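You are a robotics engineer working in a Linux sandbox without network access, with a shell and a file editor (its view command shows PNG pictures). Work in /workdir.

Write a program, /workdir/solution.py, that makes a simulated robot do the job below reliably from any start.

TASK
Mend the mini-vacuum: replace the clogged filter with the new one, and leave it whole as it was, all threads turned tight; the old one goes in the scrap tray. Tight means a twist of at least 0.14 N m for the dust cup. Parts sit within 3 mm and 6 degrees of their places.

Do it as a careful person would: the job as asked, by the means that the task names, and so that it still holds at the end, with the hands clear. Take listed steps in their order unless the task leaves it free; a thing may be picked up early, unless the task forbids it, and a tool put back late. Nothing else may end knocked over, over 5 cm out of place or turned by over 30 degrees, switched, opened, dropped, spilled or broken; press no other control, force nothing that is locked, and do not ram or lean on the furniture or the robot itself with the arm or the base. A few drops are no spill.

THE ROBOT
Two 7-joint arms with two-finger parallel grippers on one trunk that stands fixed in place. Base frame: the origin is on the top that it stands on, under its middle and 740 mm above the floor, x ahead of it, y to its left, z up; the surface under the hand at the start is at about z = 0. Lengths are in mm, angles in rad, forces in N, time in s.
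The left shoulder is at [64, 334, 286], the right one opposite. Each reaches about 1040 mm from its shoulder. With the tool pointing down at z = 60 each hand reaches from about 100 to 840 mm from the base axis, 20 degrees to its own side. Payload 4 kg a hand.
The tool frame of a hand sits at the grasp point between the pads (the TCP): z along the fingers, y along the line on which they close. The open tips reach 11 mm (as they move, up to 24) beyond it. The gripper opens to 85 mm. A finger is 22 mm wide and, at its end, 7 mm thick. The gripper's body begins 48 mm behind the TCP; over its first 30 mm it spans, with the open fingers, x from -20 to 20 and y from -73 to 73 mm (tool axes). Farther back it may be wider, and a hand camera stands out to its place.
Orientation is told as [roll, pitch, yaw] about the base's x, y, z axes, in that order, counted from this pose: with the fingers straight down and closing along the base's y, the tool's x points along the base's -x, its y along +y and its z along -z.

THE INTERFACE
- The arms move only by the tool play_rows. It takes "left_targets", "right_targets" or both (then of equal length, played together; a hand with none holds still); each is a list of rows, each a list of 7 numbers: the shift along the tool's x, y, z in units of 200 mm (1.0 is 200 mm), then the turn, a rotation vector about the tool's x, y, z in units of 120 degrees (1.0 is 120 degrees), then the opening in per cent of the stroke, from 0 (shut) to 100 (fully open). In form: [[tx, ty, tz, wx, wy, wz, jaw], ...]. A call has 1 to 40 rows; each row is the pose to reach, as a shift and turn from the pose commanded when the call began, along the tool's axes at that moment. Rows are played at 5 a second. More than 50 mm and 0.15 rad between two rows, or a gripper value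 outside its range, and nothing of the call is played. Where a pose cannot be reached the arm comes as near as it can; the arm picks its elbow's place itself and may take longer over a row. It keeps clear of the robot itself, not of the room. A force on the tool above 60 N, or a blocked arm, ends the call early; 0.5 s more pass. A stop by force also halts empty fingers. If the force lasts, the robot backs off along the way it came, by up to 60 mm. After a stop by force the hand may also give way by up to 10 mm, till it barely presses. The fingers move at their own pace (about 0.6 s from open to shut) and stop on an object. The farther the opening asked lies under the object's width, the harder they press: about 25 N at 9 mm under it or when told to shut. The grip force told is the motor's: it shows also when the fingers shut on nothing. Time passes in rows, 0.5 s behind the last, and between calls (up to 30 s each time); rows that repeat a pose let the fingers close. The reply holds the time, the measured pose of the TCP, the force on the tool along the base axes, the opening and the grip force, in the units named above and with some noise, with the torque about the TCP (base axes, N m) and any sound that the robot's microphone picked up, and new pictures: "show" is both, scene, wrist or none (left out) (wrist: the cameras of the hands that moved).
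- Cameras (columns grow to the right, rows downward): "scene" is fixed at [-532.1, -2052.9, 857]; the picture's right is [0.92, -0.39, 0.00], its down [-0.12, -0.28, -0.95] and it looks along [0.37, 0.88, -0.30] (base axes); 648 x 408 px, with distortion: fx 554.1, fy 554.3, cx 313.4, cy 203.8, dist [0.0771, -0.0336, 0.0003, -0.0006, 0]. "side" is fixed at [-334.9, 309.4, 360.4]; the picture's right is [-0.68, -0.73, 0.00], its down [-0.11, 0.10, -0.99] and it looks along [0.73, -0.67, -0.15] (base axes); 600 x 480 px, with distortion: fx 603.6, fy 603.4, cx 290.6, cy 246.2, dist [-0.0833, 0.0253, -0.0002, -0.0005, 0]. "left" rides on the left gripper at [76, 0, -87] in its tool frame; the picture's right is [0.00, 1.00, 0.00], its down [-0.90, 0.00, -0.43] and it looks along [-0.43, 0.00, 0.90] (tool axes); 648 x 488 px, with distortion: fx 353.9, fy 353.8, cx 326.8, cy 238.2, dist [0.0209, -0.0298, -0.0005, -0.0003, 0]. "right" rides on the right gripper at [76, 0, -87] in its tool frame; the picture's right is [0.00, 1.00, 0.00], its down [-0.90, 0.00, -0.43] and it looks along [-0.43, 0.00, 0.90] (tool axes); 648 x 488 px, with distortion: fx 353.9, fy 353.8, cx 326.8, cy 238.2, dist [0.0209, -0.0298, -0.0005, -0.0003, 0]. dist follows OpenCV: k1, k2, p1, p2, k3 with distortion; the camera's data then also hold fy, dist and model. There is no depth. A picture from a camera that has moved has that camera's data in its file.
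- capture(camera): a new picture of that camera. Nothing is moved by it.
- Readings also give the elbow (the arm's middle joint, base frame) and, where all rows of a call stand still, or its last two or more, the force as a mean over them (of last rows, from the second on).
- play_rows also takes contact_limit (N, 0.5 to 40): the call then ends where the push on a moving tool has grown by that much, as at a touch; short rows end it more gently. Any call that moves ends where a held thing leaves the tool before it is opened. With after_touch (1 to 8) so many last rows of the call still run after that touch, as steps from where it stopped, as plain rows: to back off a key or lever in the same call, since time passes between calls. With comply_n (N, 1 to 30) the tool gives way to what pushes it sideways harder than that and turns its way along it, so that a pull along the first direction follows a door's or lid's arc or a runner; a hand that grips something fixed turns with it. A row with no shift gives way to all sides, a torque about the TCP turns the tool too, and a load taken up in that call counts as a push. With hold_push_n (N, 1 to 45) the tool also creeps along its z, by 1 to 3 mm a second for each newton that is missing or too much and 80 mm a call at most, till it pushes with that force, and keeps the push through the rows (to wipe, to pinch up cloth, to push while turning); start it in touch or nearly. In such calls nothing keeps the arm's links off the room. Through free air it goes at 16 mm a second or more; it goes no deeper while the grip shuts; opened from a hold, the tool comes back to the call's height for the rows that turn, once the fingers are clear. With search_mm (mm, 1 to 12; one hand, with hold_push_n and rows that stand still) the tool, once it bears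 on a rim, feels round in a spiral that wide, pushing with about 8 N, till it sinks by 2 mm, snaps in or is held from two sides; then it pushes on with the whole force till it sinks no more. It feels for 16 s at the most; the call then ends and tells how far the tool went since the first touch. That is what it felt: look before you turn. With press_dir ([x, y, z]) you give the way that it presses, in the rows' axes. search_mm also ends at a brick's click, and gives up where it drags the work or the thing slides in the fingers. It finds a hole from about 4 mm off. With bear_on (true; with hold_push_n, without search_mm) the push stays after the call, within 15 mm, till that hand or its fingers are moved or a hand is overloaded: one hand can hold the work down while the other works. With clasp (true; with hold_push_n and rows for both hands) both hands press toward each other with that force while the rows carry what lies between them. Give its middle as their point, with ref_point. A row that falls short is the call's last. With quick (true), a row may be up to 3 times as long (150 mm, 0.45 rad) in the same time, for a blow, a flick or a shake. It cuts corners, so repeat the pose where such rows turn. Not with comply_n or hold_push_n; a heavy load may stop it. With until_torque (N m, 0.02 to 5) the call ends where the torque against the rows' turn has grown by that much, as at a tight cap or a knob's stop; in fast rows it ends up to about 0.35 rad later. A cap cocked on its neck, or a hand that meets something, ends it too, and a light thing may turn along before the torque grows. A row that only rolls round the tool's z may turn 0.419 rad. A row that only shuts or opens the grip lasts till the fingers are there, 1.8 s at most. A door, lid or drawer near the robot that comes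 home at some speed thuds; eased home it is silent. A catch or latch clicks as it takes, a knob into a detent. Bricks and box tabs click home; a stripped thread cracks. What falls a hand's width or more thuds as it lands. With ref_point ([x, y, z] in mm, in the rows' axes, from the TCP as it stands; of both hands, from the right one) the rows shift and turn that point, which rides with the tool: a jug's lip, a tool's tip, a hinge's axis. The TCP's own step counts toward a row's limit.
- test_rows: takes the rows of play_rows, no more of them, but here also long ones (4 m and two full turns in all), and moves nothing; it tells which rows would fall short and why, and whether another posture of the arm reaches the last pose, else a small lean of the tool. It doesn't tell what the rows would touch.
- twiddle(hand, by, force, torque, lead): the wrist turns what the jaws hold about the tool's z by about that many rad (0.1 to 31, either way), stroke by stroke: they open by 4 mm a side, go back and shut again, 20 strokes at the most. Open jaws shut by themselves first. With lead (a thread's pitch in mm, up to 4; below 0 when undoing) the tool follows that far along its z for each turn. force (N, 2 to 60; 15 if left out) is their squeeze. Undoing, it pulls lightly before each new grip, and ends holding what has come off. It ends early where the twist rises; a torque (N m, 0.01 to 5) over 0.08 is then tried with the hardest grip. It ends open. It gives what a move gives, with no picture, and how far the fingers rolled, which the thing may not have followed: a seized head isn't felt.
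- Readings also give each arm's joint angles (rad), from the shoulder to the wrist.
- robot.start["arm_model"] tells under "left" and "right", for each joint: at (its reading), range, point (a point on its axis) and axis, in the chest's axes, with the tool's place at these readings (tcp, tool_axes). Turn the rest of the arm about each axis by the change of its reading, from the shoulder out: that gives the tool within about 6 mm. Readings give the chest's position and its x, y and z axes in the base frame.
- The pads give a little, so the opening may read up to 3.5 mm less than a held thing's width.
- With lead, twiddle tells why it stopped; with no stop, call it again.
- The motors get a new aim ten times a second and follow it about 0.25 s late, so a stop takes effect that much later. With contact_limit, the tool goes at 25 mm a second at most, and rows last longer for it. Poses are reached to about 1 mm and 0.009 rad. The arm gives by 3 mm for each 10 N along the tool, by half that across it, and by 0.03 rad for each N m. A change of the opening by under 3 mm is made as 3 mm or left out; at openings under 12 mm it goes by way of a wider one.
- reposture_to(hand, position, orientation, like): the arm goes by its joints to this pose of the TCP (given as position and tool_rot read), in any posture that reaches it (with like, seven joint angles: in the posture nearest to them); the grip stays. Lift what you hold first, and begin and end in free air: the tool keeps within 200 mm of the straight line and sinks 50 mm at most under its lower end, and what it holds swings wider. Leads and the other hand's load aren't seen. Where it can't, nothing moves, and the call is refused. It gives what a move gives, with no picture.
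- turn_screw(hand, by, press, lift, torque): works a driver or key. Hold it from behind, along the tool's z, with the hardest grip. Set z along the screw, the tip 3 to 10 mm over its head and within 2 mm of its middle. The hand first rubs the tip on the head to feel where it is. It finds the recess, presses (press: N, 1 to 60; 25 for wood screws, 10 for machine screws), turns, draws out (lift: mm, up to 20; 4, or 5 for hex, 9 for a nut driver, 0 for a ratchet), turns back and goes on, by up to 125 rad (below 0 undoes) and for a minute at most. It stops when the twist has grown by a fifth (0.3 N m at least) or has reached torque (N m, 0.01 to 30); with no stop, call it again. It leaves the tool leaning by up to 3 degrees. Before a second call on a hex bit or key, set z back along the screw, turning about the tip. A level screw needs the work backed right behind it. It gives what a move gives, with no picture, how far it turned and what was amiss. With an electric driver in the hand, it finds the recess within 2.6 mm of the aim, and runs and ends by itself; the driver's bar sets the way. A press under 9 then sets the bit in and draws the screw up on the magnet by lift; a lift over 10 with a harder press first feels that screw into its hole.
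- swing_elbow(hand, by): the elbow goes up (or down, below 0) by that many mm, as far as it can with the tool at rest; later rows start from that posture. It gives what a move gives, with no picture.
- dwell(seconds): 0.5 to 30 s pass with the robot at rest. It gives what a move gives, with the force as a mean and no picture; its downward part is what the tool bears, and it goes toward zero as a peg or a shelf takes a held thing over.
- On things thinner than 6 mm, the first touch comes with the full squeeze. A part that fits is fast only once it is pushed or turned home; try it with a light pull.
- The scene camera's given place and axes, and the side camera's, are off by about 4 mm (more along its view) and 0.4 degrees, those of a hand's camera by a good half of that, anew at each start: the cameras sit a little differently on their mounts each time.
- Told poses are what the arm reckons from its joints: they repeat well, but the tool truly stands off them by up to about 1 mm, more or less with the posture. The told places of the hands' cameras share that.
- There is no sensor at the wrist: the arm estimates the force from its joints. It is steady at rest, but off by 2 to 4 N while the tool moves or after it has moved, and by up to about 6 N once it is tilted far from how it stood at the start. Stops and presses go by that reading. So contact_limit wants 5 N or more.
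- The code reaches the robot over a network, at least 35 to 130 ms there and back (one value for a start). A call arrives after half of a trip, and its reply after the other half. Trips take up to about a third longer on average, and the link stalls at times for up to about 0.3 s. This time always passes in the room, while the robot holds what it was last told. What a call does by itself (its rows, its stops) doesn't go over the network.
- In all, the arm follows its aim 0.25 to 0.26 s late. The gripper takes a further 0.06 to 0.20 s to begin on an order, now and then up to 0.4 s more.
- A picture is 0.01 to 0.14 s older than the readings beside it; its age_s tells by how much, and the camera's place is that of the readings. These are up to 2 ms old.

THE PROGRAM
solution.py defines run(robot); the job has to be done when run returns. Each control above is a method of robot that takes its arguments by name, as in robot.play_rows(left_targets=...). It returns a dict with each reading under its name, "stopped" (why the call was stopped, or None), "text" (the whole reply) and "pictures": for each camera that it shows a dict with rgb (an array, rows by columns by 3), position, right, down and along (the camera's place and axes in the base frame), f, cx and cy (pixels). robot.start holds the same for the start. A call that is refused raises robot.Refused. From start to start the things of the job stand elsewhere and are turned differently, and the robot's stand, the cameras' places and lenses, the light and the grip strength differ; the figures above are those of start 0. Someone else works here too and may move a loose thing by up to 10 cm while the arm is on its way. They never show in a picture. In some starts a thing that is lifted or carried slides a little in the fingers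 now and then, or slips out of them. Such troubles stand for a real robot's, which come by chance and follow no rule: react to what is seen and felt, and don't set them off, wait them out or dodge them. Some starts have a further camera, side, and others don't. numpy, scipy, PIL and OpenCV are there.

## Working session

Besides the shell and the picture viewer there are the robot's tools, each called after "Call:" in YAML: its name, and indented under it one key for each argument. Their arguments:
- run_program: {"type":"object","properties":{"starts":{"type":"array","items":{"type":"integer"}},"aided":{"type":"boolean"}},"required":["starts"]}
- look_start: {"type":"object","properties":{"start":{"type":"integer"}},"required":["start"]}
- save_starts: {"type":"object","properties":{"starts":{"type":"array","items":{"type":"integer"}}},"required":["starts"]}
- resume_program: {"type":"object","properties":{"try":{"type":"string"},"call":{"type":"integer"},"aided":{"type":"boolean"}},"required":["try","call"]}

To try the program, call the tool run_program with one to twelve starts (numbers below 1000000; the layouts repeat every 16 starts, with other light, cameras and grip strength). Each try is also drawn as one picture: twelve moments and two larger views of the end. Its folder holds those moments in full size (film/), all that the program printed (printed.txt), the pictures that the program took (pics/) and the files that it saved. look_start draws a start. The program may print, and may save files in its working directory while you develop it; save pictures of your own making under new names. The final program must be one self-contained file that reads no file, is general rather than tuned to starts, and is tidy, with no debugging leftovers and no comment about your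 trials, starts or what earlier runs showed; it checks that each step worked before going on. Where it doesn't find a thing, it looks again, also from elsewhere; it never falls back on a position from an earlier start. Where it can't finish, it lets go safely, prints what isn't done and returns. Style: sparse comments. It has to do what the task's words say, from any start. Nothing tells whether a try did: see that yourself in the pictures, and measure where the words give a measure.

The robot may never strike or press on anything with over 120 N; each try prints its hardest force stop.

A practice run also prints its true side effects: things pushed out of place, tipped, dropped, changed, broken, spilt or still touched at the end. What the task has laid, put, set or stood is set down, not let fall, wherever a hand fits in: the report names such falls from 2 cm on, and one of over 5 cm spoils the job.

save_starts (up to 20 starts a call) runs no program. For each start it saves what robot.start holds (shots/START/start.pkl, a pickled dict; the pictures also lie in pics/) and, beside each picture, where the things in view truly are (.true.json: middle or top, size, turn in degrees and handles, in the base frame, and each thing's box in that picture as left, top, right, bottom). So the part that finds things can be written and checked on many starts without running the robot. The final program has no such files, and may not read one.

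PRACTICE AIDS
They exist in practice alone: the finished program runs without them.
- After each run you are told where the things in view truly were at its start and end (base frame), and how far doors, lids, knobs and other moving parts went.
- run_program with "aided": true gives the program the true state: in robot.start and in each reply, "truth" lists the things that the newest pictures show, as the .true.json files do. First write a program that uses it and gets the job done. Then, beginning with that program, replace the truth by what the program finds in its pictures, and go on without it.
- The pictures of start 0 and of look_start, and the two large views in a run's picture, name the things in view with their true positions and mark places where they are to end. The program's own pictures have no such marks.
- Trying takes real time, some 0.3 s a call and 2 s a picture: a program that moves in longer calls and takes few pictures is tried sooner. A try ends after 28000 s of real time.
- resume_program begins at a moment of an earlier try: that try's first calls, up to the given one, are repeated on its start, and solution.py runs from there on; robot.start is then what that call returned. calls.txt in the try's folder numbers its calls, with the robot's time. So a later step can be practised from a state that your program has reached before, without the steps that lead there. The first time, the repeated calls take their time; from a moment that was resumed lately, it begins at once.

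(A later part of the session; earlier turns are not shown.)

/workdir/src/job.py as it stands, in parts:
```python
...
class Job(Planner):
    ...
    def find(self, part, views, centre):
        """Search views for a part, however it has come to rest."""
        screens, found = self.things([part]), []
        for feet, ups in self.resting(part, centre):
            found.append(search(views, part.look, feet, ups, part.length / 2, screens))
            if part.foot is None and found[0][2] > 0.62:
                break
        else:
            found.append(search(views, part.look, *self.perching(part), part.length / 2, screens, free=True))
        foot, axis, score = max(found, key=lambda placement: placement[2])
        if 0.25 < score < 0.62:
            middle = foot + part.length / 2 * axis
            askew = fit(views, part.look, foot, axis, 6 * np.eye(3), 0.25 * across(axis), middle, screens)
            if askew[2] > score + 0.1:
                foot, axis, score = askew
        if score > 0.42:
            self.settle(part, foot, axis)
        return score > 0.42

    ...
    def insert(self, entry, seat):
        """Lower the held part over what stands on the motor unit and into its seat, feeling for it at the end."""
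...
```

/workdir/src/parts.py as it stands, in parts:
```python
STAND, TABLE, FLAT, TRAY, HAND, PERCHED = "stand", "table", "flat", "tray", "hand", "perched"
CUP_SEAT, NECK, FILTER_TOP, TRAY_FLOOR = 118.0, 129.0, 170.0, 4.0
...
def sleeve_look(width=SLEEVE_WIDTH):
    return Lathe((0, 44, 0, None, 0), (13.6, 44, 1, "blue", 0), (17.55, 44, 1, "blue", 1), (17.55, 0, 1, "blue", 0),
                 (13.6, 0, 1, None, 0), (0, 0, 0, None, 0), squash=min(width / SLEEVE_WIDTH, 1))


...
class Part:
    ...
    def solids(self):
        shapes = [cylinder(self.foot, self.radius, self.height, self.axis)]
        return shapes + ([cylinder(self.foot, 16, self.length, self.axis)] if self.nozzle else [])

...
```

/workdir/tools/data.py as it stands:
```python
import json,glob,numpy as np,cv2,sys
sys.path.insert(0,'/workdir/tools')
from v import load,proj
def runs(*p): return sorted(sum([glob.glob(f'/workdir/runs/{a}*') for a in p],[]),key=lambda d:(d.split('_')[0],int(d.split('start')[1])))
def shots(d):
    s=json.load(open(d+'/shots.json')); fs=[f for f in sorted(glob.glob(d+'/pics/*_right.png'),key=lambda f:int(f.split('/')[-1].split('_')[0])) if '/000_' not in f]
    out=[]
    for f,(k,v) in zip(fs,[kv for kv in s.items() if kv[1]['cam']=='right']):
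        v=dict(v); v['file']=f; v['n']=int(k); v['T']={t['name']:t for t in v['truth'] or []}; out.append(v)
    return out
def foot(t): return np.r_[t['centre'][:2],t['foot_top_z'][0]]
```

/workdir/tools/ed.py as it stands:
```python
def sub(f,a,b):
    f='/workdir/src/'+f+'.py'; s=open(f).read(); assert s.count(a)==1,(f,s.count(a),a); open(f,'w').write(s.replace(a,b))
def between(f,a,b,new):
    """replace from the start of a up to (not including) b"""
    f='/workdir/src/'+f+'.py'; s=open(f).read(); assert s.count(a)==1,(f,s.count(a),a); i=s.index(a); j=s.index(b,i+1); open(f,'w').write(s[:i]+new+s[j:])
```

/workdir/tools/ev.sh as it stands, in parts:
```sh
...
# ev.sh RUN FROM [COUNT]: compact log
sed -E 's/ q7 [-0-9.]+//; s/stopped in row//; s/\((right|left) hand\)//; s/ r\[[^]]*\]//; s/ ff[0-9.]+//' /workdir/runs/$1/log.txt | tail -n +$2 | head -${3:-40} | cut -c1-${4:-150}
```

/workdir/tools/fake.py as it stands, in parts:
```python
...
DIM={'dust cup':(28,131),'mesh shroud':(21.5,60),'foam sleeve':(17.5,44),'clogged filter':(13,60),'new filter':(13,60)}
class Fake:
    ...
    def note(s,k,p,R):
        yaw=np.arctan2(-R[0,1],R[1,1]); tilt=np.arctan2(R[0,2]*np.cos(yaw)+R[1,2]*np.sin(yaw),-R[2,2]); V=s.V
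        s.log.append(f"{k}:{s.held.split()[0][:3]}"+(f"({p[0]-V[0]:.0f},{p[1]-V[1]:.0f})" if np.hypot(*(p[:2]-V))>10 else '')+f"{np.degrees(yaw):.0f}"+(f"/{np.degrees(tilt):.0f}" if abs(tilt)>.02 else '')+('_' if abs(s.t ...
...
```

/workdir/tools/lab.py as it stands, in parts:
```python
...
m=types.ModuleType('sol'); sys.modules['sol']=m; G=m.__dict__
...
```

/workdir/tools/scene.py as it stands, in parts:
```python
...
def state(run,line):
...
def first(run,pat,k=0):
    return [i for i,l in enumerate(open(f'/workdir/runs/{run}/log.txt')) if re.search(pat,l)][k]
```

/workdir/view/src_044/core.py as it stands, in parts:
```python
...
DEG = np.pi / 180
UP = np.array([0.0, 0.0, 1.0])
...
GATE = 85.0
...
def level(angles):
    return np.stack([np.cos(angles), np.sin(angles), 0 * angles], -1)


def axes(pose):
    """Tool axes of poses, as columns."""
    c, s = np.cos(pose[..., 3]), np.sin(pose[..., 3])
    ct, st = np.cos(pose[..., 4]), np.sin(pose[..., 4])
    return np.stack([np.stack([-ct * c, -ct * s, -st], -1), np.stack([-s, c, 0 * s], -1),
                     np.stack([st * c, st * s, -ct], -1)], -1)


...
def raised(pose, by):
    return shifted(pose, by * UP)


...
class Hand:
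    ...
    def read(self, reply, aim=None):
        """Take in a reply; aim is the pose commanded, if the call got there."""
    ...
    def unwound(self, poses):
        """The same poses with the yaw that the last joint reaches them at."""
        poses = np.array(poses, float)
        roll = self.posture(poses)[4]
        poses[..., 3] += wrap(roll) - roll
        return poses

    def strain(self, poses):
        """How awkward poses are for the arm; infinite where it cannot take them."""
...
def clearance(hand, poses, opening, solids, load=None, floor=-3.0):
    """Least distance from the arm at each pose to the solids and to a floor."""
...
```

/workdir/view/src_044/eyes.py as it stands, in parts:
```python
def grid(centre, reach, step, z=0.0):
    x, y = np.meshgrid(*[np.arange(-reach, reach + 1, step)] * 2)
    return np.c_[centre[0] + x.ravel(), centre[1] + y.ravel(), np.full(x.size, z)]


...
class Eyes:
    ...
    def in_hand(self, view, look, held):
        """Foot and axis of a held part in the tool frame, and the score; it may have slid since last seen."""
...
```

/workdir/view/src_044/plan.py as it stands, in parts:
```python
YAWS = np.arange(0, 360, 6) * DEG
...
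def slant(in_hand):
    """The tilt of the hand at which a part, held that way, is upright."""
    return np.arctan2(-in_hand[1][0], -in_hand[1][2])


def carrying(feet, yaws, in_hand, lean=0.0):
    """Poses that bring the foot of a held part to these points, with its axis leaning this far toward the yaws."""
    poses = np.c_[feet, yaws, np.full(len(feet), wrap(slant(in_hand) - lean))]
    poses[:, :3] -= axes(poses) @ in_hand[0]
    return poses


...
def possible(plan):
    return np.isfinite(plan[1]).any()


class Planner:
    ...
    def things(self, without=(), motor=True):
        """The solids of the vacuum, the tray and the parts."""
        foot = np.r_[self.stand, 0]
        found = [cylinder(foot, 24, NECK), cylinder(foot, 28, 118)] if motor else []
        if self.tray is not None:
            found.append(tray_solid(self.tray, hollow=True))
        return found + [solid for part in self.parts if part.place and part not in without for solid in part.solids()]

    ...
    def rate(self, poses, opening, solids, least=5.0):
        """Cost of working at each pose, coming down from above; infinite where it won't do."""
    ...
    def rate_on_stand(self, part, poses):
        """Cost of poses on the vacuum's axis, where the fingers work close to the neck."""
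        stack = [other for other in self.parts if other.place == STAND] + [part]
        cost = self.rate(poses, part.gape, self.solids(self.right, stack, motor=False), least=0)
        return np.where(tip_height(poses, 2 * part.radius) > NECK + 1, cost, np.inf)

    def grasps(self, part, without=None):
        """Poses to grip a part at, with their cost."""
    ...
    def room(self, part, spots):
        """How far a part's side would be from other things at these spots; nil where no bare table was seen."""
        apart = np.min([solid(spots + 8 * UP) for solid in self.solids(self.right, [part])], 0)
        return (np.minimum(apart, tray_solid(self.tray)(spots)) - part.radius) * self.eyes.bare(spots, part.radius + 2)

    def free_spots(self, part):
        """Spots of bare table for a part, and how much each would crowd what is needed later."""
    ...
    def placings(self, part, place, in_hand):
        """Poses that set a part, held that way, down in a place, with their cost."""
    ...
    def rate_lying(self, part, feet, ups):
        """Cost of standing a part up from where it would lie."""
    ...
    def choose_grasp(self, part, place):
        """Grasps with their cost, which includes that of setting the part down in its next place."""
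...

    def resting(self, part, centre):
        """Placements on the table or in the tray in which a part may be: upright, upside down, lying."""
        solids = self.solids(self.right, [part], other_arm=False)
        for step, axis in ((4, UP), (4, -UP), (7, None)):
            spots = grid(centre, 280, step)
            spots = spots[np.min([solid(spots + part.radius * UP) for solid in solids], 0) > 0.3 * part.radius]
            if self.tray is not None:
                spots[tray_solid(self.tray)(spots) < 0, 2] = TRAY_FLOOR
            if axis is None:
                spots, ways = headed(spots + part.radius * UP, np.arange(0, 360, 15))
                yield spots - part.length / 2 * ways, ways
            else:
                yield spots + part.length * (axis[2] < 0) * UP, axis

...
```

```bash
cd /workdir; grep -n "slipped\|stuck\|find foam\|comes_free\|grip<grasp\|locate foam" runs/045_start204/log.txt | sed -n '/slipped/,$p' | sed -E 's/ q7 [-0-9.]+//; s/stopped in row//; s/\((right|left) hand\)//' | cut -c1-190 | head -32; cat tools/lab.py | head -50 | cut -c1-220
```

```text
292:Trying again: the foam sleeve slipped out of the fingers.
308:   find foam sleeve True table at[428.6 -187.3 17.5] ax[-0.96 -0.28 0.00] err[2.5 0.5 -3.5] t79
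313:   locate foam sleeve 0.55 table at[423.4 -188.8 17.5] ax[-0.96 -0.28 0.00] err[-2.7 -0.8 -3.5] t79
316:   locate foam sleeve 0.50 table at[423.1 -189.3 17.5] ax[-0.97 -0.22 0.00] err[-3.3 -0.2 -3.5] t79
319:   locate foam sleeve 0.48 table at[423.3 -189.7 17.5] ax[-0.98 -0.22 0.00] err[-3.2 -0.5 -3.5] t79
321:266 t465 R  grip<grasp p[389.4 -199.2 27.8] r[0.00 -0.35 3.11] F[-0.1 -2.2 2.8] o24.8 ff32.5
322:267 t466 R  comes_free<lift p[389.4 -199.2 27.8] r[0.00 -0.35 3.11] F[0.1 -1.7 -0.1] o24.8 ff33.2  3 : TOUCH
325:Trying again: the foam sleeve is stuck.
329:   locate foam sleeve 0.56 table at[428.9 -189.0 17.5] ax[-1.00 -0.01 0.00] err[-1.1 0.8 -3.5] t81
332:   locate foam sleeve 0.57 table at[428.9 -188.6 17.5] ax[-1.00 -0.02 0.00] err[-1.1 0.9 -3.5] t81
335:   locate foam sleeve 0.50 table at[428.1 -189.1 17.5] ax[-1.00 -0.06 0.00] err[-1.8 -0.4 -3.5] t81
337:280 t501 R  grip<grasp p[393.6 -198.8 28.5] r[0.01 -0.35 3.14] F[0.7 -14.5 2.2] o24.0 ff31.7
338:281 t502 R  comes_free<lift p[393.6 -198.8 28.5] r[0.02 -0.35 3.14] F[0.0 -0.6 -1.3] o24.0 ff32.5  3 : TOUCH
341:Trying again: the foam sleeve is stuck.
345:   locate foam sleeve 0.59 table at[431.9 -198.4 17.6] ax[-1.00 0.00 -0.00] err[-1.1 0.6 -3.4] t81
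348:   locate foam sleeve 0.53 table at[431.4 -198.4 17.6] ax[-1.00 0.01 -0.00] err[-1.6 0.9 -3.4] t81
350:291 t520 R  grip<grasp p[396.4 -199.1 27.2] r[0.00 -0.35 -3.14] F[-1.7 -2.0 0.7] o24.0 ff33.0
351:292 t521 R  comes_free<lift p[396.3 -199.0 27.2] r[0.00 -0.35 -3.14] F[-2.0 0.2 0.2] o24.0 ff33.2  3 : TOUCH
354:Trying again: the foam sleeve is stuck.
358:   locate foam sleeve 0.58 table at[431.1 -198.7 17.6] ax[-1.00 0.01 -0.00] err[-1.9 0.6 -3.4] t81
361:   locate foam sleeve 0.50 table at[432.0 -198.9 17.6] ax[-1.00 0.03 -0.00] err[-1.0 0.7 -3.4] t81
363:302 t539 R  grip<grasp p[396.6 -199.0 26.7] r[0.00 -0.35 -3.14] F[-0.5 -3.7 -0.5] o24.0 ff31.5
364:303 t540 R  comes_free<lift p[396.6 -199.1 26.8] r[-0.00 -0.35 -3.14] F[-0.2 -1.6 -1.1] o24.0 ff31.5  3 : TOUCH
367:Trying again: the foam sleeve is stuck.
371:   locate foam sleeve 0.74 table at[434.6 -198.8 17.7] ax[-1.00 0.00 0.00] err[-0.4 0.3 -1.3] t84
374:   locate foam sleeve 0.70 table at[434.4 -199.1 17.7] ax[-1.00 0.03 0.00] err[-0.6 0.6 -1.3] t84
376:313 t558 R  grip<grasp p[399.8 -199.2 27.3] r[-0.00 -0.35 -3.14] F[2.2 -4.1 0.3] o22.8 ff32.2
377:314 t559 R  comes_free<lift p[399.8 -199.2 27.3] r[-0.00 -0.35 -3.14] F[0.9 -2.2 0.2] o22.8 ff32.2  3 : TOUCH
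400:    raise Trouble(f"the {name} is stuck")
401:<run_path>.Trouble: the foam sleeve is stuck
"""offline vision bench"""
import sys,types,time; sys.path.insert(0,'/workdir/tools')
from data import *
def src(*names): return ''.join(open(f'/workdir/src/{n}.py').read() for n in names)
m=types.ModuleType('sol'); sys.modules['sol']=m; G=m.__dict__
import os
exec(compile(src('core','sight','parts','eyes','plan','job'),'sol','exec'),G)
globals().update({k:v for k,v in G.items() if not k.startswith('__')})
np.set_printoptions(precision=2,suppress=True,linewidth=200)
def mount_of(d):
    if os.path.exists(d+'/mount.json'): return tuple(np.array(x) for x in json.load(open(d+'/mount.json')))
    s=shots(d)[0]; p=load(s['file']); r=s['reply']; R=Rotation.from_euler('xyz',r['right_tool_rot']).as_matrix()@DOWNWARD
    return np.array([75.7,0,-86.5]),R.T@camera_axes(p)
_m={}
def view_of(s,white=None,mount=None):
    d=s['file'].split('/pics')[0]
    if d not in _m: _m[d]=mount_of(d)
    v=View(load(s['file']),_m[d],np.array(s['reply']['right_position']),s['reply']['right_opening'])
    if mount is not None: v.correct(mount)
    if white is not None: v.develop(white)
    return v
def white_of(S): return table_colour([load(s['file']) for s in S[:4]])
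def draw(v,items,c=None,w=None,size=480,mask=True):
    im=(255*(v.picture['rgb'][:,:,::-1]/255.)**.65).astype(np.uint8).copy()
    if mask: im[(cv2.dilate(v.clear,np.ones((3,3)))-v.clear)>0]=(255,0,255)
    if c is None: o=np.zeros(2); k=1
    else:
        u=v.project(np.asarray(c,float)).round().astype(int); u=np.clip(u,0,[647,487]); im=cv2.copyMakeBorder(im,300,300,300,300,0)[u[1]+300-w:u[1]+300+w,u[0]+300-w:u[0]+300+w]; k=size/(2*w); o=u-w-.5
        im=cv2.resize(im,(size,size),interpolation=cv2.INTER_CUBIC)
    for look,f,a in items:
        P,T,W=look.edges(np.array([f],float),np.array([a],float),v.eye)
        for p,x in zip((v.project(P[0])-o)*k-.5,W[0]):
            if x>.1: cv2.circle(im,tuple((p*16).round().astype(int)),20 if k>1.5 else 10,(0,255,0),-1,cv2.LINE_AA,4)
    return im
def sheet(ims,cols,out='/workdir/view/a.png'):
    ims=list(ims)+[ims[0]*0]*(-len(ims)%cols); cv2.imwrite(out,np.vstack([np.hstack(ims[i:i+cols]) for i in range(0,len(ims),cols)]))
def views(d):
    """lazy developed views of a v2 run"""
    S=shots(d); w=white_of(S); err=np.array(S[-1]['error'])
    return S,lambda i:view_of(S[i],w,err)
def marks(d,pat):
    """picture numbers that precede log lines matching pat"""
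    import re; n=None; out=[]
    for l in open(d+'/log.txt'):
        m=re.search(r'PIC#(\d+)',l)
        if m: n=int(m[1])
        elif re.search(pat,l): out.append((n,l.strip()))
    return out
```

```bash
cd /workdir; cat > /tmp/d1.py <<'E'
import sys; sys.path.insert(0,'/workdir/tools')
from scene import *
def sethand(J,S,pic):
    J.right.read({**S[pic]['reply']}); J.right.jaw=J.right.opening
def show(tag,plan,k=4):
    P,c=plan; i=np.argsort(c)[:k]; print(tag,'finite',np.isfinite(c).sum(),'of',len(c),[ (np.r_[P[j,:3],P[j,3:]/DEG].round().astype(int).tolist(),round(float(c[j]),1)) for j in i if np.isfinite(c[j])])
if __name__=='__main__':
  run='045_start264'; n=first(run,'no clear way'); J,S,V,pic=state(run,n); sethand(J,S,pic); J.right.jaw=0
  J.old.place=STAND; J.held=J.sleeve; J.sleeve.place=HAND; J.in_hand=(np.array([-5.8,0,34.5]),np.array([np.sin(34.4*DEG),0,-np.cos(34.4*DEG)])); print(slant(J.in_hand)/DEG,J.right.aim)
  print([(p.name,p.place,p.foot) for p in J.parts])
  for pl in (TABLE,FLAT,STAND): show(pl,J.placings(J.sleeve,pl,J.in_hand))
  for run,pat in (('045_start263','no clear way'),('045_start246','no clear way'),('045_start253','cannot get'),('045_start267','cannot get'),('045_start204','is stuck')):
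    n=first(run,'Trying.*'+pat,-1 if 'stuck' not in pat else 0); J,S,V,pic=state(run,n); sethand(J,S,pic); s=J.sleeve
    print(run,'stand',J.stand,'tray',J.tray,[(p.name[:4],p.place,None if p.foot is None else p.foot.round().tolist()) for p in J.parts],s.axis)
    for flip in (0,1):
        if flip: s.foot,s.axis=s.foot+44*s.axis,-s.axis
        show(' grasps',J.grasps(s),2)
        for pl in (TABLE,FLAT): show('  '+pl,J.choose_grasp(s,pl),2)
E
timeout 500 python3 /tmp/d1.py 2>&1 | cut -c1-330 | head -50
```

```text
-34.4 [ 230.4  -198.9   240.4     3.66   -0.01]
[('dust cup', 'table', array([ 380.4, -355.5,    0. ])), ('mesh shroud', 'table', array([ 366.7, -103. ,    0. ])), ('foam sleeve', 'hand', array([ 225.8, -201.3,  205.8])), ('clogged filter', 'stand', array([ 230.2, -199.1,  110. ])), ('new filter', 'table', array([ 335.4, -217.1,    0. ]))]
table finite 0 of 2940 []
flat finite 0 of 2940 []
stand finite 0 of 60 []
045_start263 stand [ 279.6 -300.1] tray [ 269.   -428.      0.26] [('dust', 'table', [400.0, -414.0, 0.0]), ('mesh', 'table', [415.0, -245.0, 0.0]), ('foam', 'table', [330.0, -259.0, 18.0]), ('clog', 'stand', [279.0, -300.0, 110.0]), ('new ', 'table', [139.0, -341.0, 0.0])] [0.95 0.32 0.  ]
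 grasps finite 16 of 264 [([363, -248, 27, 199, 0], 2.3), ([357, -250, 27, 199, 10], 2.4)]
  table finite 0 of 264 []
  flat finite 0 of 264 []
 grasps finite 11 of 264 [([359, -250, 27, 199, 0], 5.0), ([359, -250, 27, 199, 10], 5.3)]
  table finite 0 of 264 []
  flat finite 0 of 264 []
045_start246 stand [ 330.  -200.1] tray [ 330.   -357.     -1.66] [('dust', 'table', [464.0, -314.0, 0.0]), ('mesh', 'table', [452.0, -118.0, 0.0]), ('foam', 'table', [311.0, -90.0, 18.0]), ('clog', 'stand', [330.0, -201.0, 110.0]), ('new ', 'table', [188.0, -392.0, 0.0])] [0.7  0.71 0.  ]
 grasps finite 1 of 264 [([321, -81, 27, 243, -20], 10.7)]
  table finite 0 of 264 []
  flat finite 0 of 264 []
 grasps finite 3 of 264 [([317, -84, 27, 243, -10], 7.7), ([318, -84, 27, 243, -20], 8.0)]
  table finite 0 of 264 []
  flat finite 2 of 264 [([317, -84, 27, 243, -10], 24.1), ([318, -84, 27, 243, -20], 25.4)]
045_start253 stand [ 279.7 -250. ] tray [ 411.   -343.     -1.54] [('dust', 'table', [304.0, -433.0, 0.0]), ('mesh', 'table', [109.0, -154.0, 0.0]), ('foam', 'table', [350.0, -269.0, 18.0]), ('clog', 'stand', [282.0, -250.0, 110.0]), ('new ', 'table', [340.0, -195.0, 0.0])] [0.92 0.39 0.  ]
 grasps finite 0 of 264 []
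  table finite 0 of 264 []
  flat finite 0 of 264 []
 grasps finite 0 of 264 []
  table finite 0 of 264 []
  flat finite 0 of 264 []
045_start267 stand [ 329.9 -250.1] tray [ 283.   -381.     -1.75] [('dust', 'table', [451.0, -392.0, 0.0]), ('mesh', 'table', [466.0, -196.0, 0.0]), ('foam', 'table', [263.0, -108.0, 18.0]), ('clog', 'stand', [330.0, -251.0, 110.0]), ('new ', 'table', [171.0, -246.0, 0.0])] [-1.    0.01  0.  ]
 grasps finite 0 of 264 []
  table finite 0 of 264 []
  flat finite 0 of 264 []
 grasps finite 0 of 264 []
  table finite 0 of 264 []
  flat finite 0 of 264 []
045_start204 stand [ 330.6 -199. ] tray [ 299.   -335.     -1.71] [('dust', 'table', [454.0, -340.0, 0.0]), ('mesh', 'table', [468.0, -145.0, 0.0]), ('foam', 'table', [423.0, -190.0, 18.0]), ('clog', 'stand', [331.0, -200.0, 110.0]), ('new ', 'table', [190.0, -358.0, 0.0])] [-0.98 -0.22  0.  ]
 grasps finite 15 of 264 [([395, -196, 27, 193, 20], 3.0), ([395, -196, 27, 193, 30], 3.7)]
  table finite 0 of 264 []
  flat finite 3 of 264 [([402, -194, 27, 211, 10], 23.6), ([389, -198, 27, 175, 20], 25.1)]
 grasps finite 19 of 264 [([408, -193, 27, 193, 20], 2.7), ([408, -193, 27, 193, 10], 2.8)]
  table finite 0 of 264 []
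  flat finite 7 of 264 [([408, -193, 27, 193, 20], 18.1), ([408, -193, 27, 193, 10], 18.2)]
```

```bash
cd /workdir; cat > /tmp/d2.py <<'E'
import sys; sys.path.insert(0,'/workdir/tools'); sys.path.insert(0,'/tmp')
from scene import *
from d1 import sethand,show
run='045_start264'; n=first(run,'no clear way'); J,S,V,pic=state(run,n); sethand(J,S,pic); J.right.jaw=0
J.held=J.sleeve; J.sleeve.place=HAND
for sl in (-50,-40,-34,-25,-15,0,15,30,40,50):
    ax=np.array([-np.sin(sl*DEG),0,-np.cos(sl*DEG)]); ih=(-35*ax,ax)
    P,c=J.placings(J.sleeve,TABLE,ih); st=np.maximum(J.right.strain(P),J.right.strain(raised(P,GATE))); ok=np.isfinite(st)
    sol=J.solids(J.right,[J.sleeve])
    kills=[int((np.min([clearance(J.right,raised(P[ok],u),J.sleeve.gape,[s],floor=-100) for u in(0,40,85)],0)<10).sum()) for s in sol]
    print(sl,'spots',len(P)//20,'strain ok',ok.sum(),'finite',np.isfinite(c).sum(),'floor',int((clearance(J.right,P[ok],53,[],floor=-12)<10).sum()),kills)
sp=J.free_spots(J.sleeve)[0]; g=grid(J.stand+(10,-30),182,14); m=np.array([(abs(sp-p).sum(1)<1).any() for p in g]).reshape(27,27)
print('\n'.join(''.join('#' if x else '.' for x in r) for r in m[::-1]))
E
timeout 500 python3 /tmp/d2.py 2>&1 | cut -c1-230 | head -50
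```

```text
-50 spots 147 strain ok 26 finite 0 floor 0 [0, 0, 0, 0, 0, 0, 0, 8, 9, 0, 0, 12, 0, 0, 0, 0, 0, 1, 18, 0, 20]
-40 spots 147 strain ok 127 finite 0 floor 0 [0, 0, 0, 0, 4, 4, 7, 29, 14, 0, 11, 8, 0, 4, 3, 0, 16, 16, 78, 3, 78]
-34 spots 147 strain ok 226 finite 0 floor 0 [0, 0, 0, 0, 23, 36, 14, 31, 37, 0, 24, 10, 0, 13, 19, 8, 32, 27, 122, 6, 114]
-25 spots 147 strain ok 434 finite 31 floor 0 [0, 0, 0, 0, 57, 109, 20, 85, 80, 0, 9, 0, 0, 63, 81, 39, 64, 67, 143, 36, 134]
-15 spots 147 strain ok 731 finite 74 floor 0 [11, 6, 0, 0, 79, 129, 25, 185, 80, 0, 0, 0, 0, 159, 177, 62, 74, 103, 178, 81, 172]
0 spots 147 strain ok 941 finite 126 floor 0 [0, 0, 0, 0, 97, 165, 23, 191, 54, 0, 0, 0, 0, 219, 288, 40, 123, 139, 194, 156, 226]
15 spots 147 strain ok 1086 finite 163 floor 0 [109, 67, 0, 0, 116, 166, 43, 268, 228, 0, 0, 65, 0, 147, 179, 66, 131, 119, 194, 97, 195]
30 spots 147 strain ok 1385 finite 79 floor 0 [233, 190, 0, 0, 135, 337, 78, 602, 303, 24, 38, 138, 0, 277, 308, 105, 129, 111, 283, 197, 245]
40 spots 147 strain ok 1653 finite 64 floor 0 [288, 307, 71, 0, 153, 489, 92, 675, 397, 53, 64, 182, 0, 419, 447, 174, 146, 115, 306, 320, 286]
50 spots 147 strain ok 1824 finite 36 floor 0 [351, 389, 152, 0, 440, 586, 322, 810, 438, 96, 94, 233, 0, 497, 531, 213, 155, 139, 386, 395, 361]
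...........................
...........................
...........................
...........................
###################........
###################........
##########.....####........
#########........###.......
######..............####...
######...............###...
######.................#...
######.................#...
######.................#...
######.................#...
..####.................#...
....#####.............##...
.....######........#####...
......###...........####...
....................##.....
...........................
...........................
...........................
...........................
......##...................
......##...................
...........................
...........................
```

```bash
cd /workdir; cat tools/drops.sh; sed -n 30,110p tools/fake.py | cut -c1-260
```

```text
cd /workdir; (timeout 560 python3 tools/drops.py $1 0 1 2 3 4 5 6 7 > /tmp/f1.txt 2>&1 &) ; timeout 560 python3 tools/drops.py $1 8 9 10 11 12 13 14 15 > /tmp/f2.txt 2>&1; while pgrep -f tools/drops.py >/dev/null; do sleep 1; done; cat /tmp/f1.txt /tmp/f2.txt > /tmp/f.txt; echo $(grep -c FAIL /tmp/f.txt) of $(wc -l < /tmp/f.txt); grep FAIL /tmp/f.txt | sed -E "s/FAIL Trouble\('there is no clear.*//; s/\.0//g; s/ [0-9]+s T[0-9]+ //; s/ there is no cl//" | cut -c1-200 | head -${2:-30}
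            c=np.r_[s.p['right'][:2]+rng.normal(size=2)*60,0]; u=rng.random(); z=4*(G['tray_solid'](s.T)(c)<0)
            if u<.15: f,a=c+z*UP,UP
            elif u<.3 and n!='dust cup': f,a=c+(L+z)*UP,-UP
            else: a=G['level'](np.array(rng.uniform(0,7))); f=c+(r+z)*UP-a*L/2
            P=f+np.linspace(0,L,9)[:,None]*a
            if min(x(P).min() for x in sol)>r+MARGIN and c[0]>40: break
        s.things[n]=[f,a]; s.log.append(f"DROP({c[0]-s.V[0]:.0f},{c[1]-s.V[1]:.0f},{'T' if z else ''}{'up' if a[2]>.5 else 'inv' if a[2]<-.5 else int(np.degrees(np.arctan2(a[1],a[0])))})")
    def play_rows(s,**k):
        s.n+=1
        h='left' if 'left_targets' in k else 'right'; rows=np.array(k[h+'_targets']); p,R=s.p[h],s.R[h]; lp,lR=p,R; stop=None
        assert len(rows)<=40; s.t+=.6+len(rows)*.2
        for r in rows:
            q=p+R@r[:3]*200; Q=R@Rot.from_rotvec(r[3:6]*np.radians(120)).as_matrix()
            assert np.linalg.norm(q-lp)<50 and np.linalg.norm(Rot.from_matrix(lR.T@Q).as_rotvec())<(0.15 if abs(lR[:,2]@Q[:,2]-1)>1e-6 else .419),'row too long'
            if h=='right' and s.held:
                f=q+Q@s.off; a=Q@s.ax; rr,L=DIM[s.held]; c=f+a*L/2; on=np.hypot(*(c[:2]-s.V))<10
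                if s.held=='dust cup' and on and f[2]<126: s.thread=np.clip(s.thread+Rot.from_matrix(lR.T@Q).as_rotvec()[2],0,3*np.pi)
                seat={'dust cup':124-s.thread*2/np.pi,'mesh shroud':118,'foam sleeve':118}.get(s.held,110) if on else (4 if G['tray_solid'](s.T)(c*[1,1,0])<0 else 0)
                low=c[2]-L/2*abs(a[2])-rr*np.hypot(*a[:2])
                if low<seat-.5 and k.get('contact_limit'): q[2]+=seat-low; stop='touch'
                s.things[s.held]=[q+Q@s.off,a]
            lp,lR=q,Q
            if stop: break
        s.p[h],s.R[h]=lp,lR; j=rows[-1,6]*.85
        if h=='left': s.o[h]=max(j,55) if lp[2]<110 else j
        elif s.held:
            if j>s.o[h]+2 and j>40: s.note('p',lp,lR); s.held=None; s.o[h]=j
            elif s.drop and s.takes in s.drop and s.things[s.held][0][2]>70 and np.hypot(*(lp[:2]-s.V))>20: s.drop.remove(s.takes); s.fall(); stop='the held thing left the tool'
        else:
            s.o[h]=j
            for n,(f,a) in s.things.items():
                r,L=DIM[n]; d=lp-f; t=d@a
                if j<2*r and 0<t<L and np.linalg.norm(d-t*a)<16:
                    s.held=n; s.off=lR.T@(f-lp); s.ax=lR.T@a; s.o[h]=2*r; s.takes+=1; s.note('t',lp,lR); assert abs(s.ax[1])<.15,'skew'; break
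        return s.reply(stopped=stop)
    def note(s,k,p,R):
        yaw=np.arctan2(-R[0,1],R[1,1]); tilt=np.arctan2(R[0,2]*np.cos(yaw)+R[1,2]*np.sin(yaw),-R[2,2]); V=s.V
        s.log.append(f"{k}:{s.held.split()[0][:3]}"+(f"({p[0]-V[0]:.0f},{p[1]-V[1]:.0f})" if np.hypot(*(p[:2]-V))>10 else '')+f"{np.degrees(yaw):.0f}"+(f"/{np.degrees(tilt):.0f}" if abs(tilt)>.02 else '')+('_' if abs(s.things[s.held][1][2])<.5 else ''))
    def reposture_to(s,hand,position,orientation,like): s.p[hand]=np.array(position); s.R[hand]=Rot.from_euler('xyz',orientation).as_matrix()@R0; return s.reply()
    def twiddle(s,hand,by,**k):
        rolled=3*np.pi-s.thread; s.thread=3*np.pi; s.things['dust cup'][0][2]=118; s.held=None; s.o[hand]=70
        return {**s.reply(stopped='the twist at the wrist rose to the torque asked for'),'fingers rolled':rolled}
MARGIN=float(os.environ.get('MARGIN',10))
def stub(r):
    E=G['Eyes']; J={}
    def truth(look):
        if look is G['MOTOR_LOOK']: return np.r_[r.V,0],UP
        if isinstance(look,G['TrayLook']): return np.r_[r.T[:2],0],G['level'](r.T[2])
        for p in J['job'].parts:
            if p.look is look: return r.things[p.name]
        return r.things['foam sleeve']
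    def fit(views,look,foot,up,shifts,turns=(),pivot=None,screens=()):
        f,a=truth(look)
        if look is J['job'].sleeve.look and a@up<0: f,a=f+44*a,-a
        return (f.copy(),a.copy(),.8) if np.linalg.norm(f-foot)<10 and abs(a@up)>.95 else (foot,up,.2)
    def search(views,look,feet,ups,middle=0,screens=(),free=False):
        f,a=truth(look); ups=np.broadcast_to(ups,feet.shape); c=ups@a
        ok=(np.linalg.norm(feet-f,axis=1)<12)&((abs(c) if isinstance(look,G['TrayLook']) else c)>.98)
        return (f.copy(),a.copy(),.8) if ok.any() else (None,None,0)
    G['fit'],G['search']=fit,search
    E.shot=lambda s:types.SimpleNamespace(tcp=r.p['right'],tool=r.R['right']); E.develop=lambda s,v:v; E.calibrate=lambda s,v,p:.8; E.still_bare=lambda *a:True
    E.bare=lambda s,f,rad:(f[:,1]<r.V[1]+120-rad)&(f[:,1]>r.V[1]-228+rad)
    return J
def go(i,V,F,T,drop=None,seed=0):
    r=Fake(i%16,np.array(V,float),np.array(F,float),np.array(T,float),drop,np.random.default_rng(seed)); t=time.time(); G['print']=lambda *a:r.log.append('['+' '.join(a)[14:]+']') if 'slipped' not in a[0] else 0; err=''
    J=stub(r); J['job']=G['Job'](r)
    try: J['job'].mend()
    except Exception as e: err='FAIL '+repr(e)+(traceback.format_exc() if not isinstance(e,G['Trouble']) else '')
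    return r,err,f'{i} {V} {time.time()-t:.0f}s T{r.t:.0f} '
if __name__=='__main__':
    D=int(os.environ.get('DROP',0))
    for i in map(int,sys.argv[1:] or range(16)):
        if not D: r,err,o=go(i,*layout(i)); print(o,' '.join(r.log),err,flush=True)
        for seed in range(D):
            rng=np.random.default_rng(i*100+seed); r,err,o=go(i,*layout(i),[int(rng.integers(2,10))],i*100+seed)
            k=[j for j,x in enumerate(r.log) if 'DROP' in x]
            if k:
                n=r.log[k[0]-1][2:5]; L=[]
                for x in r.log[k[0]-1:]:
                    if x[1]==':' and x[2:5]!=n: break
                    L.append(x)
```

```bash
cd /workdir; python3 - <<'E'
import sys; sys.path.insert(0,'tools')
from ed import sub,between
sub('job',"LIGHT_GRIP, SET_BACK = 32.3, 0.6\n","""LIGHT_GRIP = 32.3
# On the filter's cap the sleeve tips toward the camera more readily than away from it.
SET_BACK = 0.9
""")
sub('parts',"SLEEVE_WIDTH = 35.1\n","SLEEVE_WIDTH, SQUASHED = 35.1, 20.0\n")
sub('parts','''    nozzle: float = 0.0
''','''    nozzle: float = 0.0
    sway: float = 0.0
''')
sub('parts','''    """A round part: its look and measures, and where it was last seen; without a place it has to be sought."""
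''','''    """A round part: its look and measures, and where it was last seen; without a place it has to be sought.
    Its sway is a lean from which it safely rocks back upright."""
''')
sub('plan','SHROUD_LOOK, 21.5, 60, 118, 42)','SHROUD_LOOK, 21.5, 60, 118, 42, sway=15 * DEG)')
sub('plan','sleeve_look(), 17.5, 44, 118, 38)','sleeve_look(), 17.5, 44, 118, 38, sway=17 * DEG)')
sub('plan','''            cost = self.rate(poses, part.gape, self.solids(self.right, [part, without]), least=5 if rise > 0.99 else 1)
''','''            solids = self.solids(self.right, [part, without])
            cost = self.rate(poses, part.gape, solids, least=5 if rise > 0.99 else 1)
            shut = SQUASHED if part is self.sleeve else 2 * part.radius
            cost[clearance(self.right, poses, shut, solids, floor=-np.inf) < 0] = np.inf
''')
between('plan','    def placings(self, part, place, in_hand):','    def rate_lying(','''    def placings(self, part, place, in_hand):
        """Poses that set a part, held that way, down in a place, with their cost."""
        held_at = slant(in_hand)
        if place == STAND:
            yaws = YAWS - part.spin
            poses = self.right.unwound(carrying(np.tile(np.r_[self.stand, part.seat], (len(yaws), 1)), yaws, in_hand))
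            return poses, self.rate_on_stand(part, poses)
        if place == TRAY:
            lean = 90 * DEG * np.round(held_at / (90 * DEG)) if abs(held_at) > 1 else 0.0
            offsets = np.array([(x, y) for x in (0, -14, 14, -27, 27) for y in (0, -16, 16)
                                if not lean or abs(x) + abs(y) < 15])
            spots = np.r_[self.tray[:2], TRAY_FLOOR] + offsets @ level(self.tray[2] + np.array([0, np.pi / 2]))
            return self.restings(part, in_hand, spots, np.linalg.norm(offsets, axis=1) / 30, YAWS, lean, 5)
        spots, crowding = self.free_spots(part)
        if place == TABLE:
            plan = self.restings(part, in_hand, spots, crowding, YAWS[::3], 0.0, 10)
            if possible(plan) or not part.sway:
                return plan
            return self.restings(part, in_hand, spots, crowding + 3, YAWS[::3], np.copysign(part.sway, held_at), 6)
        poses, cost = self.restings(part, in_hand, spots, crowding, YAWS[::3], np.copysign(90 * DEG, held_at), 2)
        feet, ups = poses[:, :3] + axes(poses) @ in_hand[0], axes(poses) @ in_hand[1]
        if len(cost):
            for reach in (part.radius / 2, part.length - part.radius / 2):
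                cost[self.room(part, feet + reach * ups - part.radius * UP) < 5] = np.inf
            fine = np.isfinite(cost)
            upended = abs(held_at) > 115 * DEG and part.axis[2] < -0.6
            cost[fine] += np.minimum(self.rate_lying(part, feet[fine], ups[fine]), 30 if upended else np.inf)
        return poses, cost

    def restings(self, part, in_hand, spots, extra, yaws, lean, least):
        """Poses that rest a held part on these spots with this lean, with their cost."""
        spots, yaws, extra = np.repeat(spots, len(yaws), 0), np.tile(yaws, len(spots)), np.repeat(extra, len(yaws))
        ups = np.sin(lean) * level(yaws) + np.cos(lean) * UP
        middles = spots + (part.radius * abs(np.sin(lean)) + part.length / 2 * abs(np.cos(lean))) * UP
        poses = self.right.unwound(carrying(middles - part.length / 2 * ups, yaws, in_hand, lean))
        return poses, self.rate(poses, part.gape, self.solids(self.right, [part]), least) + extra

''')
sub('plan','''    def blocker(self, part):
''','''    def choose_end(self, sleeve):
        """The sleeve's ends are alike: of a lying one, take as its foot the end that it is easier to stand on."""
        ends, costs = [(sleeve.foot, sleeve.axis), (sleeve.foot + sleeve.height * sleeve.axis, -sleeve.axis)], []
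        for end in ends:
            sleeve.foot, sleeve.axis = end
            costs.append(tuple(self.choose_grasp(sleeve, place)[1].min() for place in (TABLE, FLAT)))
        sleeve.foot, sleeve.axis = ends[costs.index(min(costs))]

    def blocker(self, part):
''')
sub('job','''        if not possible(self.grasps(part)):
            part, place = self.blocker(part), TABLE
''','''        if part is self.sleeve and part.lean > 0.8:
            self.choose_end(part)
        if not possible(self.grasps(part)):
            part, place = self.blocker(part), TABLE
''')
sub('job','''        part.foot, part.axis = foot, axis if abs(axis[2]) < 0.9 else np.sign(axis[2]) * UP
''','''        if abs(axis[2]) > 0.9:
            foot, axis = foot - part.radius * abs(np.sin(lean)) * UP, np.sign(axis[2]) * UP
        part.foot, part.axis = foot, axis
''')
sub('plan','    def resting(self, part, centre):','    def lies(self, part, centre):')
sub('job','self.resting(part, centre)','self.lies(part, centre)')
E
python3 - <<'E'
import re
p='/workdir/src/plan.py'; s=open(p).read()
s=s.replace('def lies(','def resting(').replace('restings(','landings('); open(p,'w').write(s)
p='/workdir/src/job.py'; s=open(p).read(); s=s.replace('self.lies(','self.resting('); open(p,'w').write(s)
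p='/workdir/tools/fake.py'; s=open(p).read()
s=s.replace("if j>s.o[h]+2 and j>40: s.note('p',lp,lR); s.held=None; s.o[h]=j","""if j>s.o[h]+2 and j>40:
                s.note('p',lp,lR); f,a=s.things[s.held]
                if .9<a[2]<.999: s.things[s.held]=[f-DIM[s.held][0]*np.hypot(*a[:2])*UP,UP]; s.log[-1]+='~'
                s.held=None; s.o[h]=j""")
open(p,'w').write(s)
E
grep -rn "resting" tools/*.py | head -3; ./build.sh dev; timeout 300 python3 /tmp/d1.py 2>&1 | cut -c1-170 | grep -v "^\[" | head -42;  timeout 200 python3 tools/fake.py 0 2>&1 | tail -3 | cut -c1-300
```

```text
1717 ../solution.py
-34.4 [ 230.4  -198.9   240.4     3.66   -0.01]
table finite 170 of 2940 [([83, -100, 40, 378, -17], 9.8), ([135, -123, 40, 126, -17], 9.9), ([69, -114, 40, 378, -17], 9.9), ([121, -109, 40, 126, -17], 9.9)]
flat finite 0 of 2940 []
stand finite 0 of 60 []
045_start263 stand [ 279.6 -300.1] tray [ 269.   -428.      0.26] [('dust', 'table', [400.0, -414.0, 0.0]), ('mesh', 'table', [415.0, -245.0, 0.0]), ('foam', 'table', [33
 grasps finite 15 of 264 [([363, -248, 27, 199, 0], 2.3), ([357, -250, 27, 199, 10], 2.4)]
  table finite 1 of 264 [([357, -250, 27, 199, 30], 17.3)]
  flat finite 7 of 264 [([363, -248, 27, 199, 0], 20.6), ([357, -250, 27, 199, 0], 21.2)]
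 grasps finite 11 of 264 [([359, -250, 27, 199, 0], 5.0), ([359, -250, 27, 199, 10], 5.3)]
  table finite 0 of 264 []
  flat finite 1 of 264 [([344, -253, 27, 217, 20], 25.7)]
045_start246 stand [ 330.  -200.1] tray [ 330.   -357.     -1.66] [('dust', 'table', [464.0, -314.0, 0.0]), ('mesh', 'table', [452.0, -118.0, 0.0]), ('foam', 'table', [31
 grasps finite 1 of 264 [([321, -81, 27, 243, -20], 10.7)]
  table finite 0 of 264 []
  flat finite 1 of 264 [([321, -81, 27, 243, -20], 28.3)]
 grasps finite 3 of 264 [([317, -84, 27, 243, -10], 7.7), ([318, -84, 27, 243, -20], 8.0)]
  table finite 1 of 264 [([318, -84, 27, 243, -20], 15.3)]
  flat finite 2 of 264 [([317, -84, 27, 243, -10], 23.9), ([318, -84, 27, 243, -20], 25.6)]
045_start253 stand [ 279.7 -250. ] tray [ 411.   -343.     -1.54] [('dust', 'table', [304.0, -433.0, 0.0]), ('mesh', 'table', [109.0, -154.0, 0.0]), ('foam', 'table', [35
 grasps finite 0 of 264 []
  table finite 0 of 264 []
  flat finite 0 of 264 []
 grasps finite 0 of 264 []
  table finite 0 of 264 []
  flat finite 0 of 264 []
045_start267 stand [ 329.9 -250.1] tray [ 283.   -381.     -1.75] [('dust', 'table', [451.0, -392.0, 0.0]), ('mesh', 'table', [466.0, -196.0, 0.0]), ('foam', 'table', [26
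 grasps finite 0 of 264 []
  table finite 0 of 264 []
  flat finite 0 of 264 []
 grasps finite 0 of 264 []
  table finite 0 of 264 []
  flat finite 0 of 264 []
045_start204 stand [ 330.6 -199. ] tray [ 299.   -335.     -1.71] [('dust', 'table', [454.0, -340.0, 0.0]), ('mesh', 'table', [468.0, -145.0, 0.0]), ('foam', 'table', [42
 grasps finite 0 of 264 []
  table finite 0 of 264 []
  flat finite 0 of 264 []
 grasps finite 2 of 264 [([415, -192, 27, 193, 10], 3.3), ([415, -192, 27, 193, 20], 3.6)]
  table finite 1 of 264 [([415, -192, 27, 193, 20], 16.3)]
  flat finite 2 of 264 [([415, -192, 27, 193, 10], 18.7), ([415, -192, 27, 193, 20], 19.0)]
0 [230.0, -200.0] 6s T348  t:dus66 p:dus12 t:dus63 p:dus(136,-44)144 t:mes-144 p:mes(122,82)-108 t:foa-144 p:foa(-60,96)-90 t:clo-144/10 p:clo(44,-144)168/10 t:new(-86,-163)162/40 p:new-144/40 t:foa(-60,96)-102 p:foa-144 t:mes(122,82)-114 p:mes-144 t:dus(136,-44)-162 p:dus-9 t:dus6 p:dus63 t:dus-48 
```

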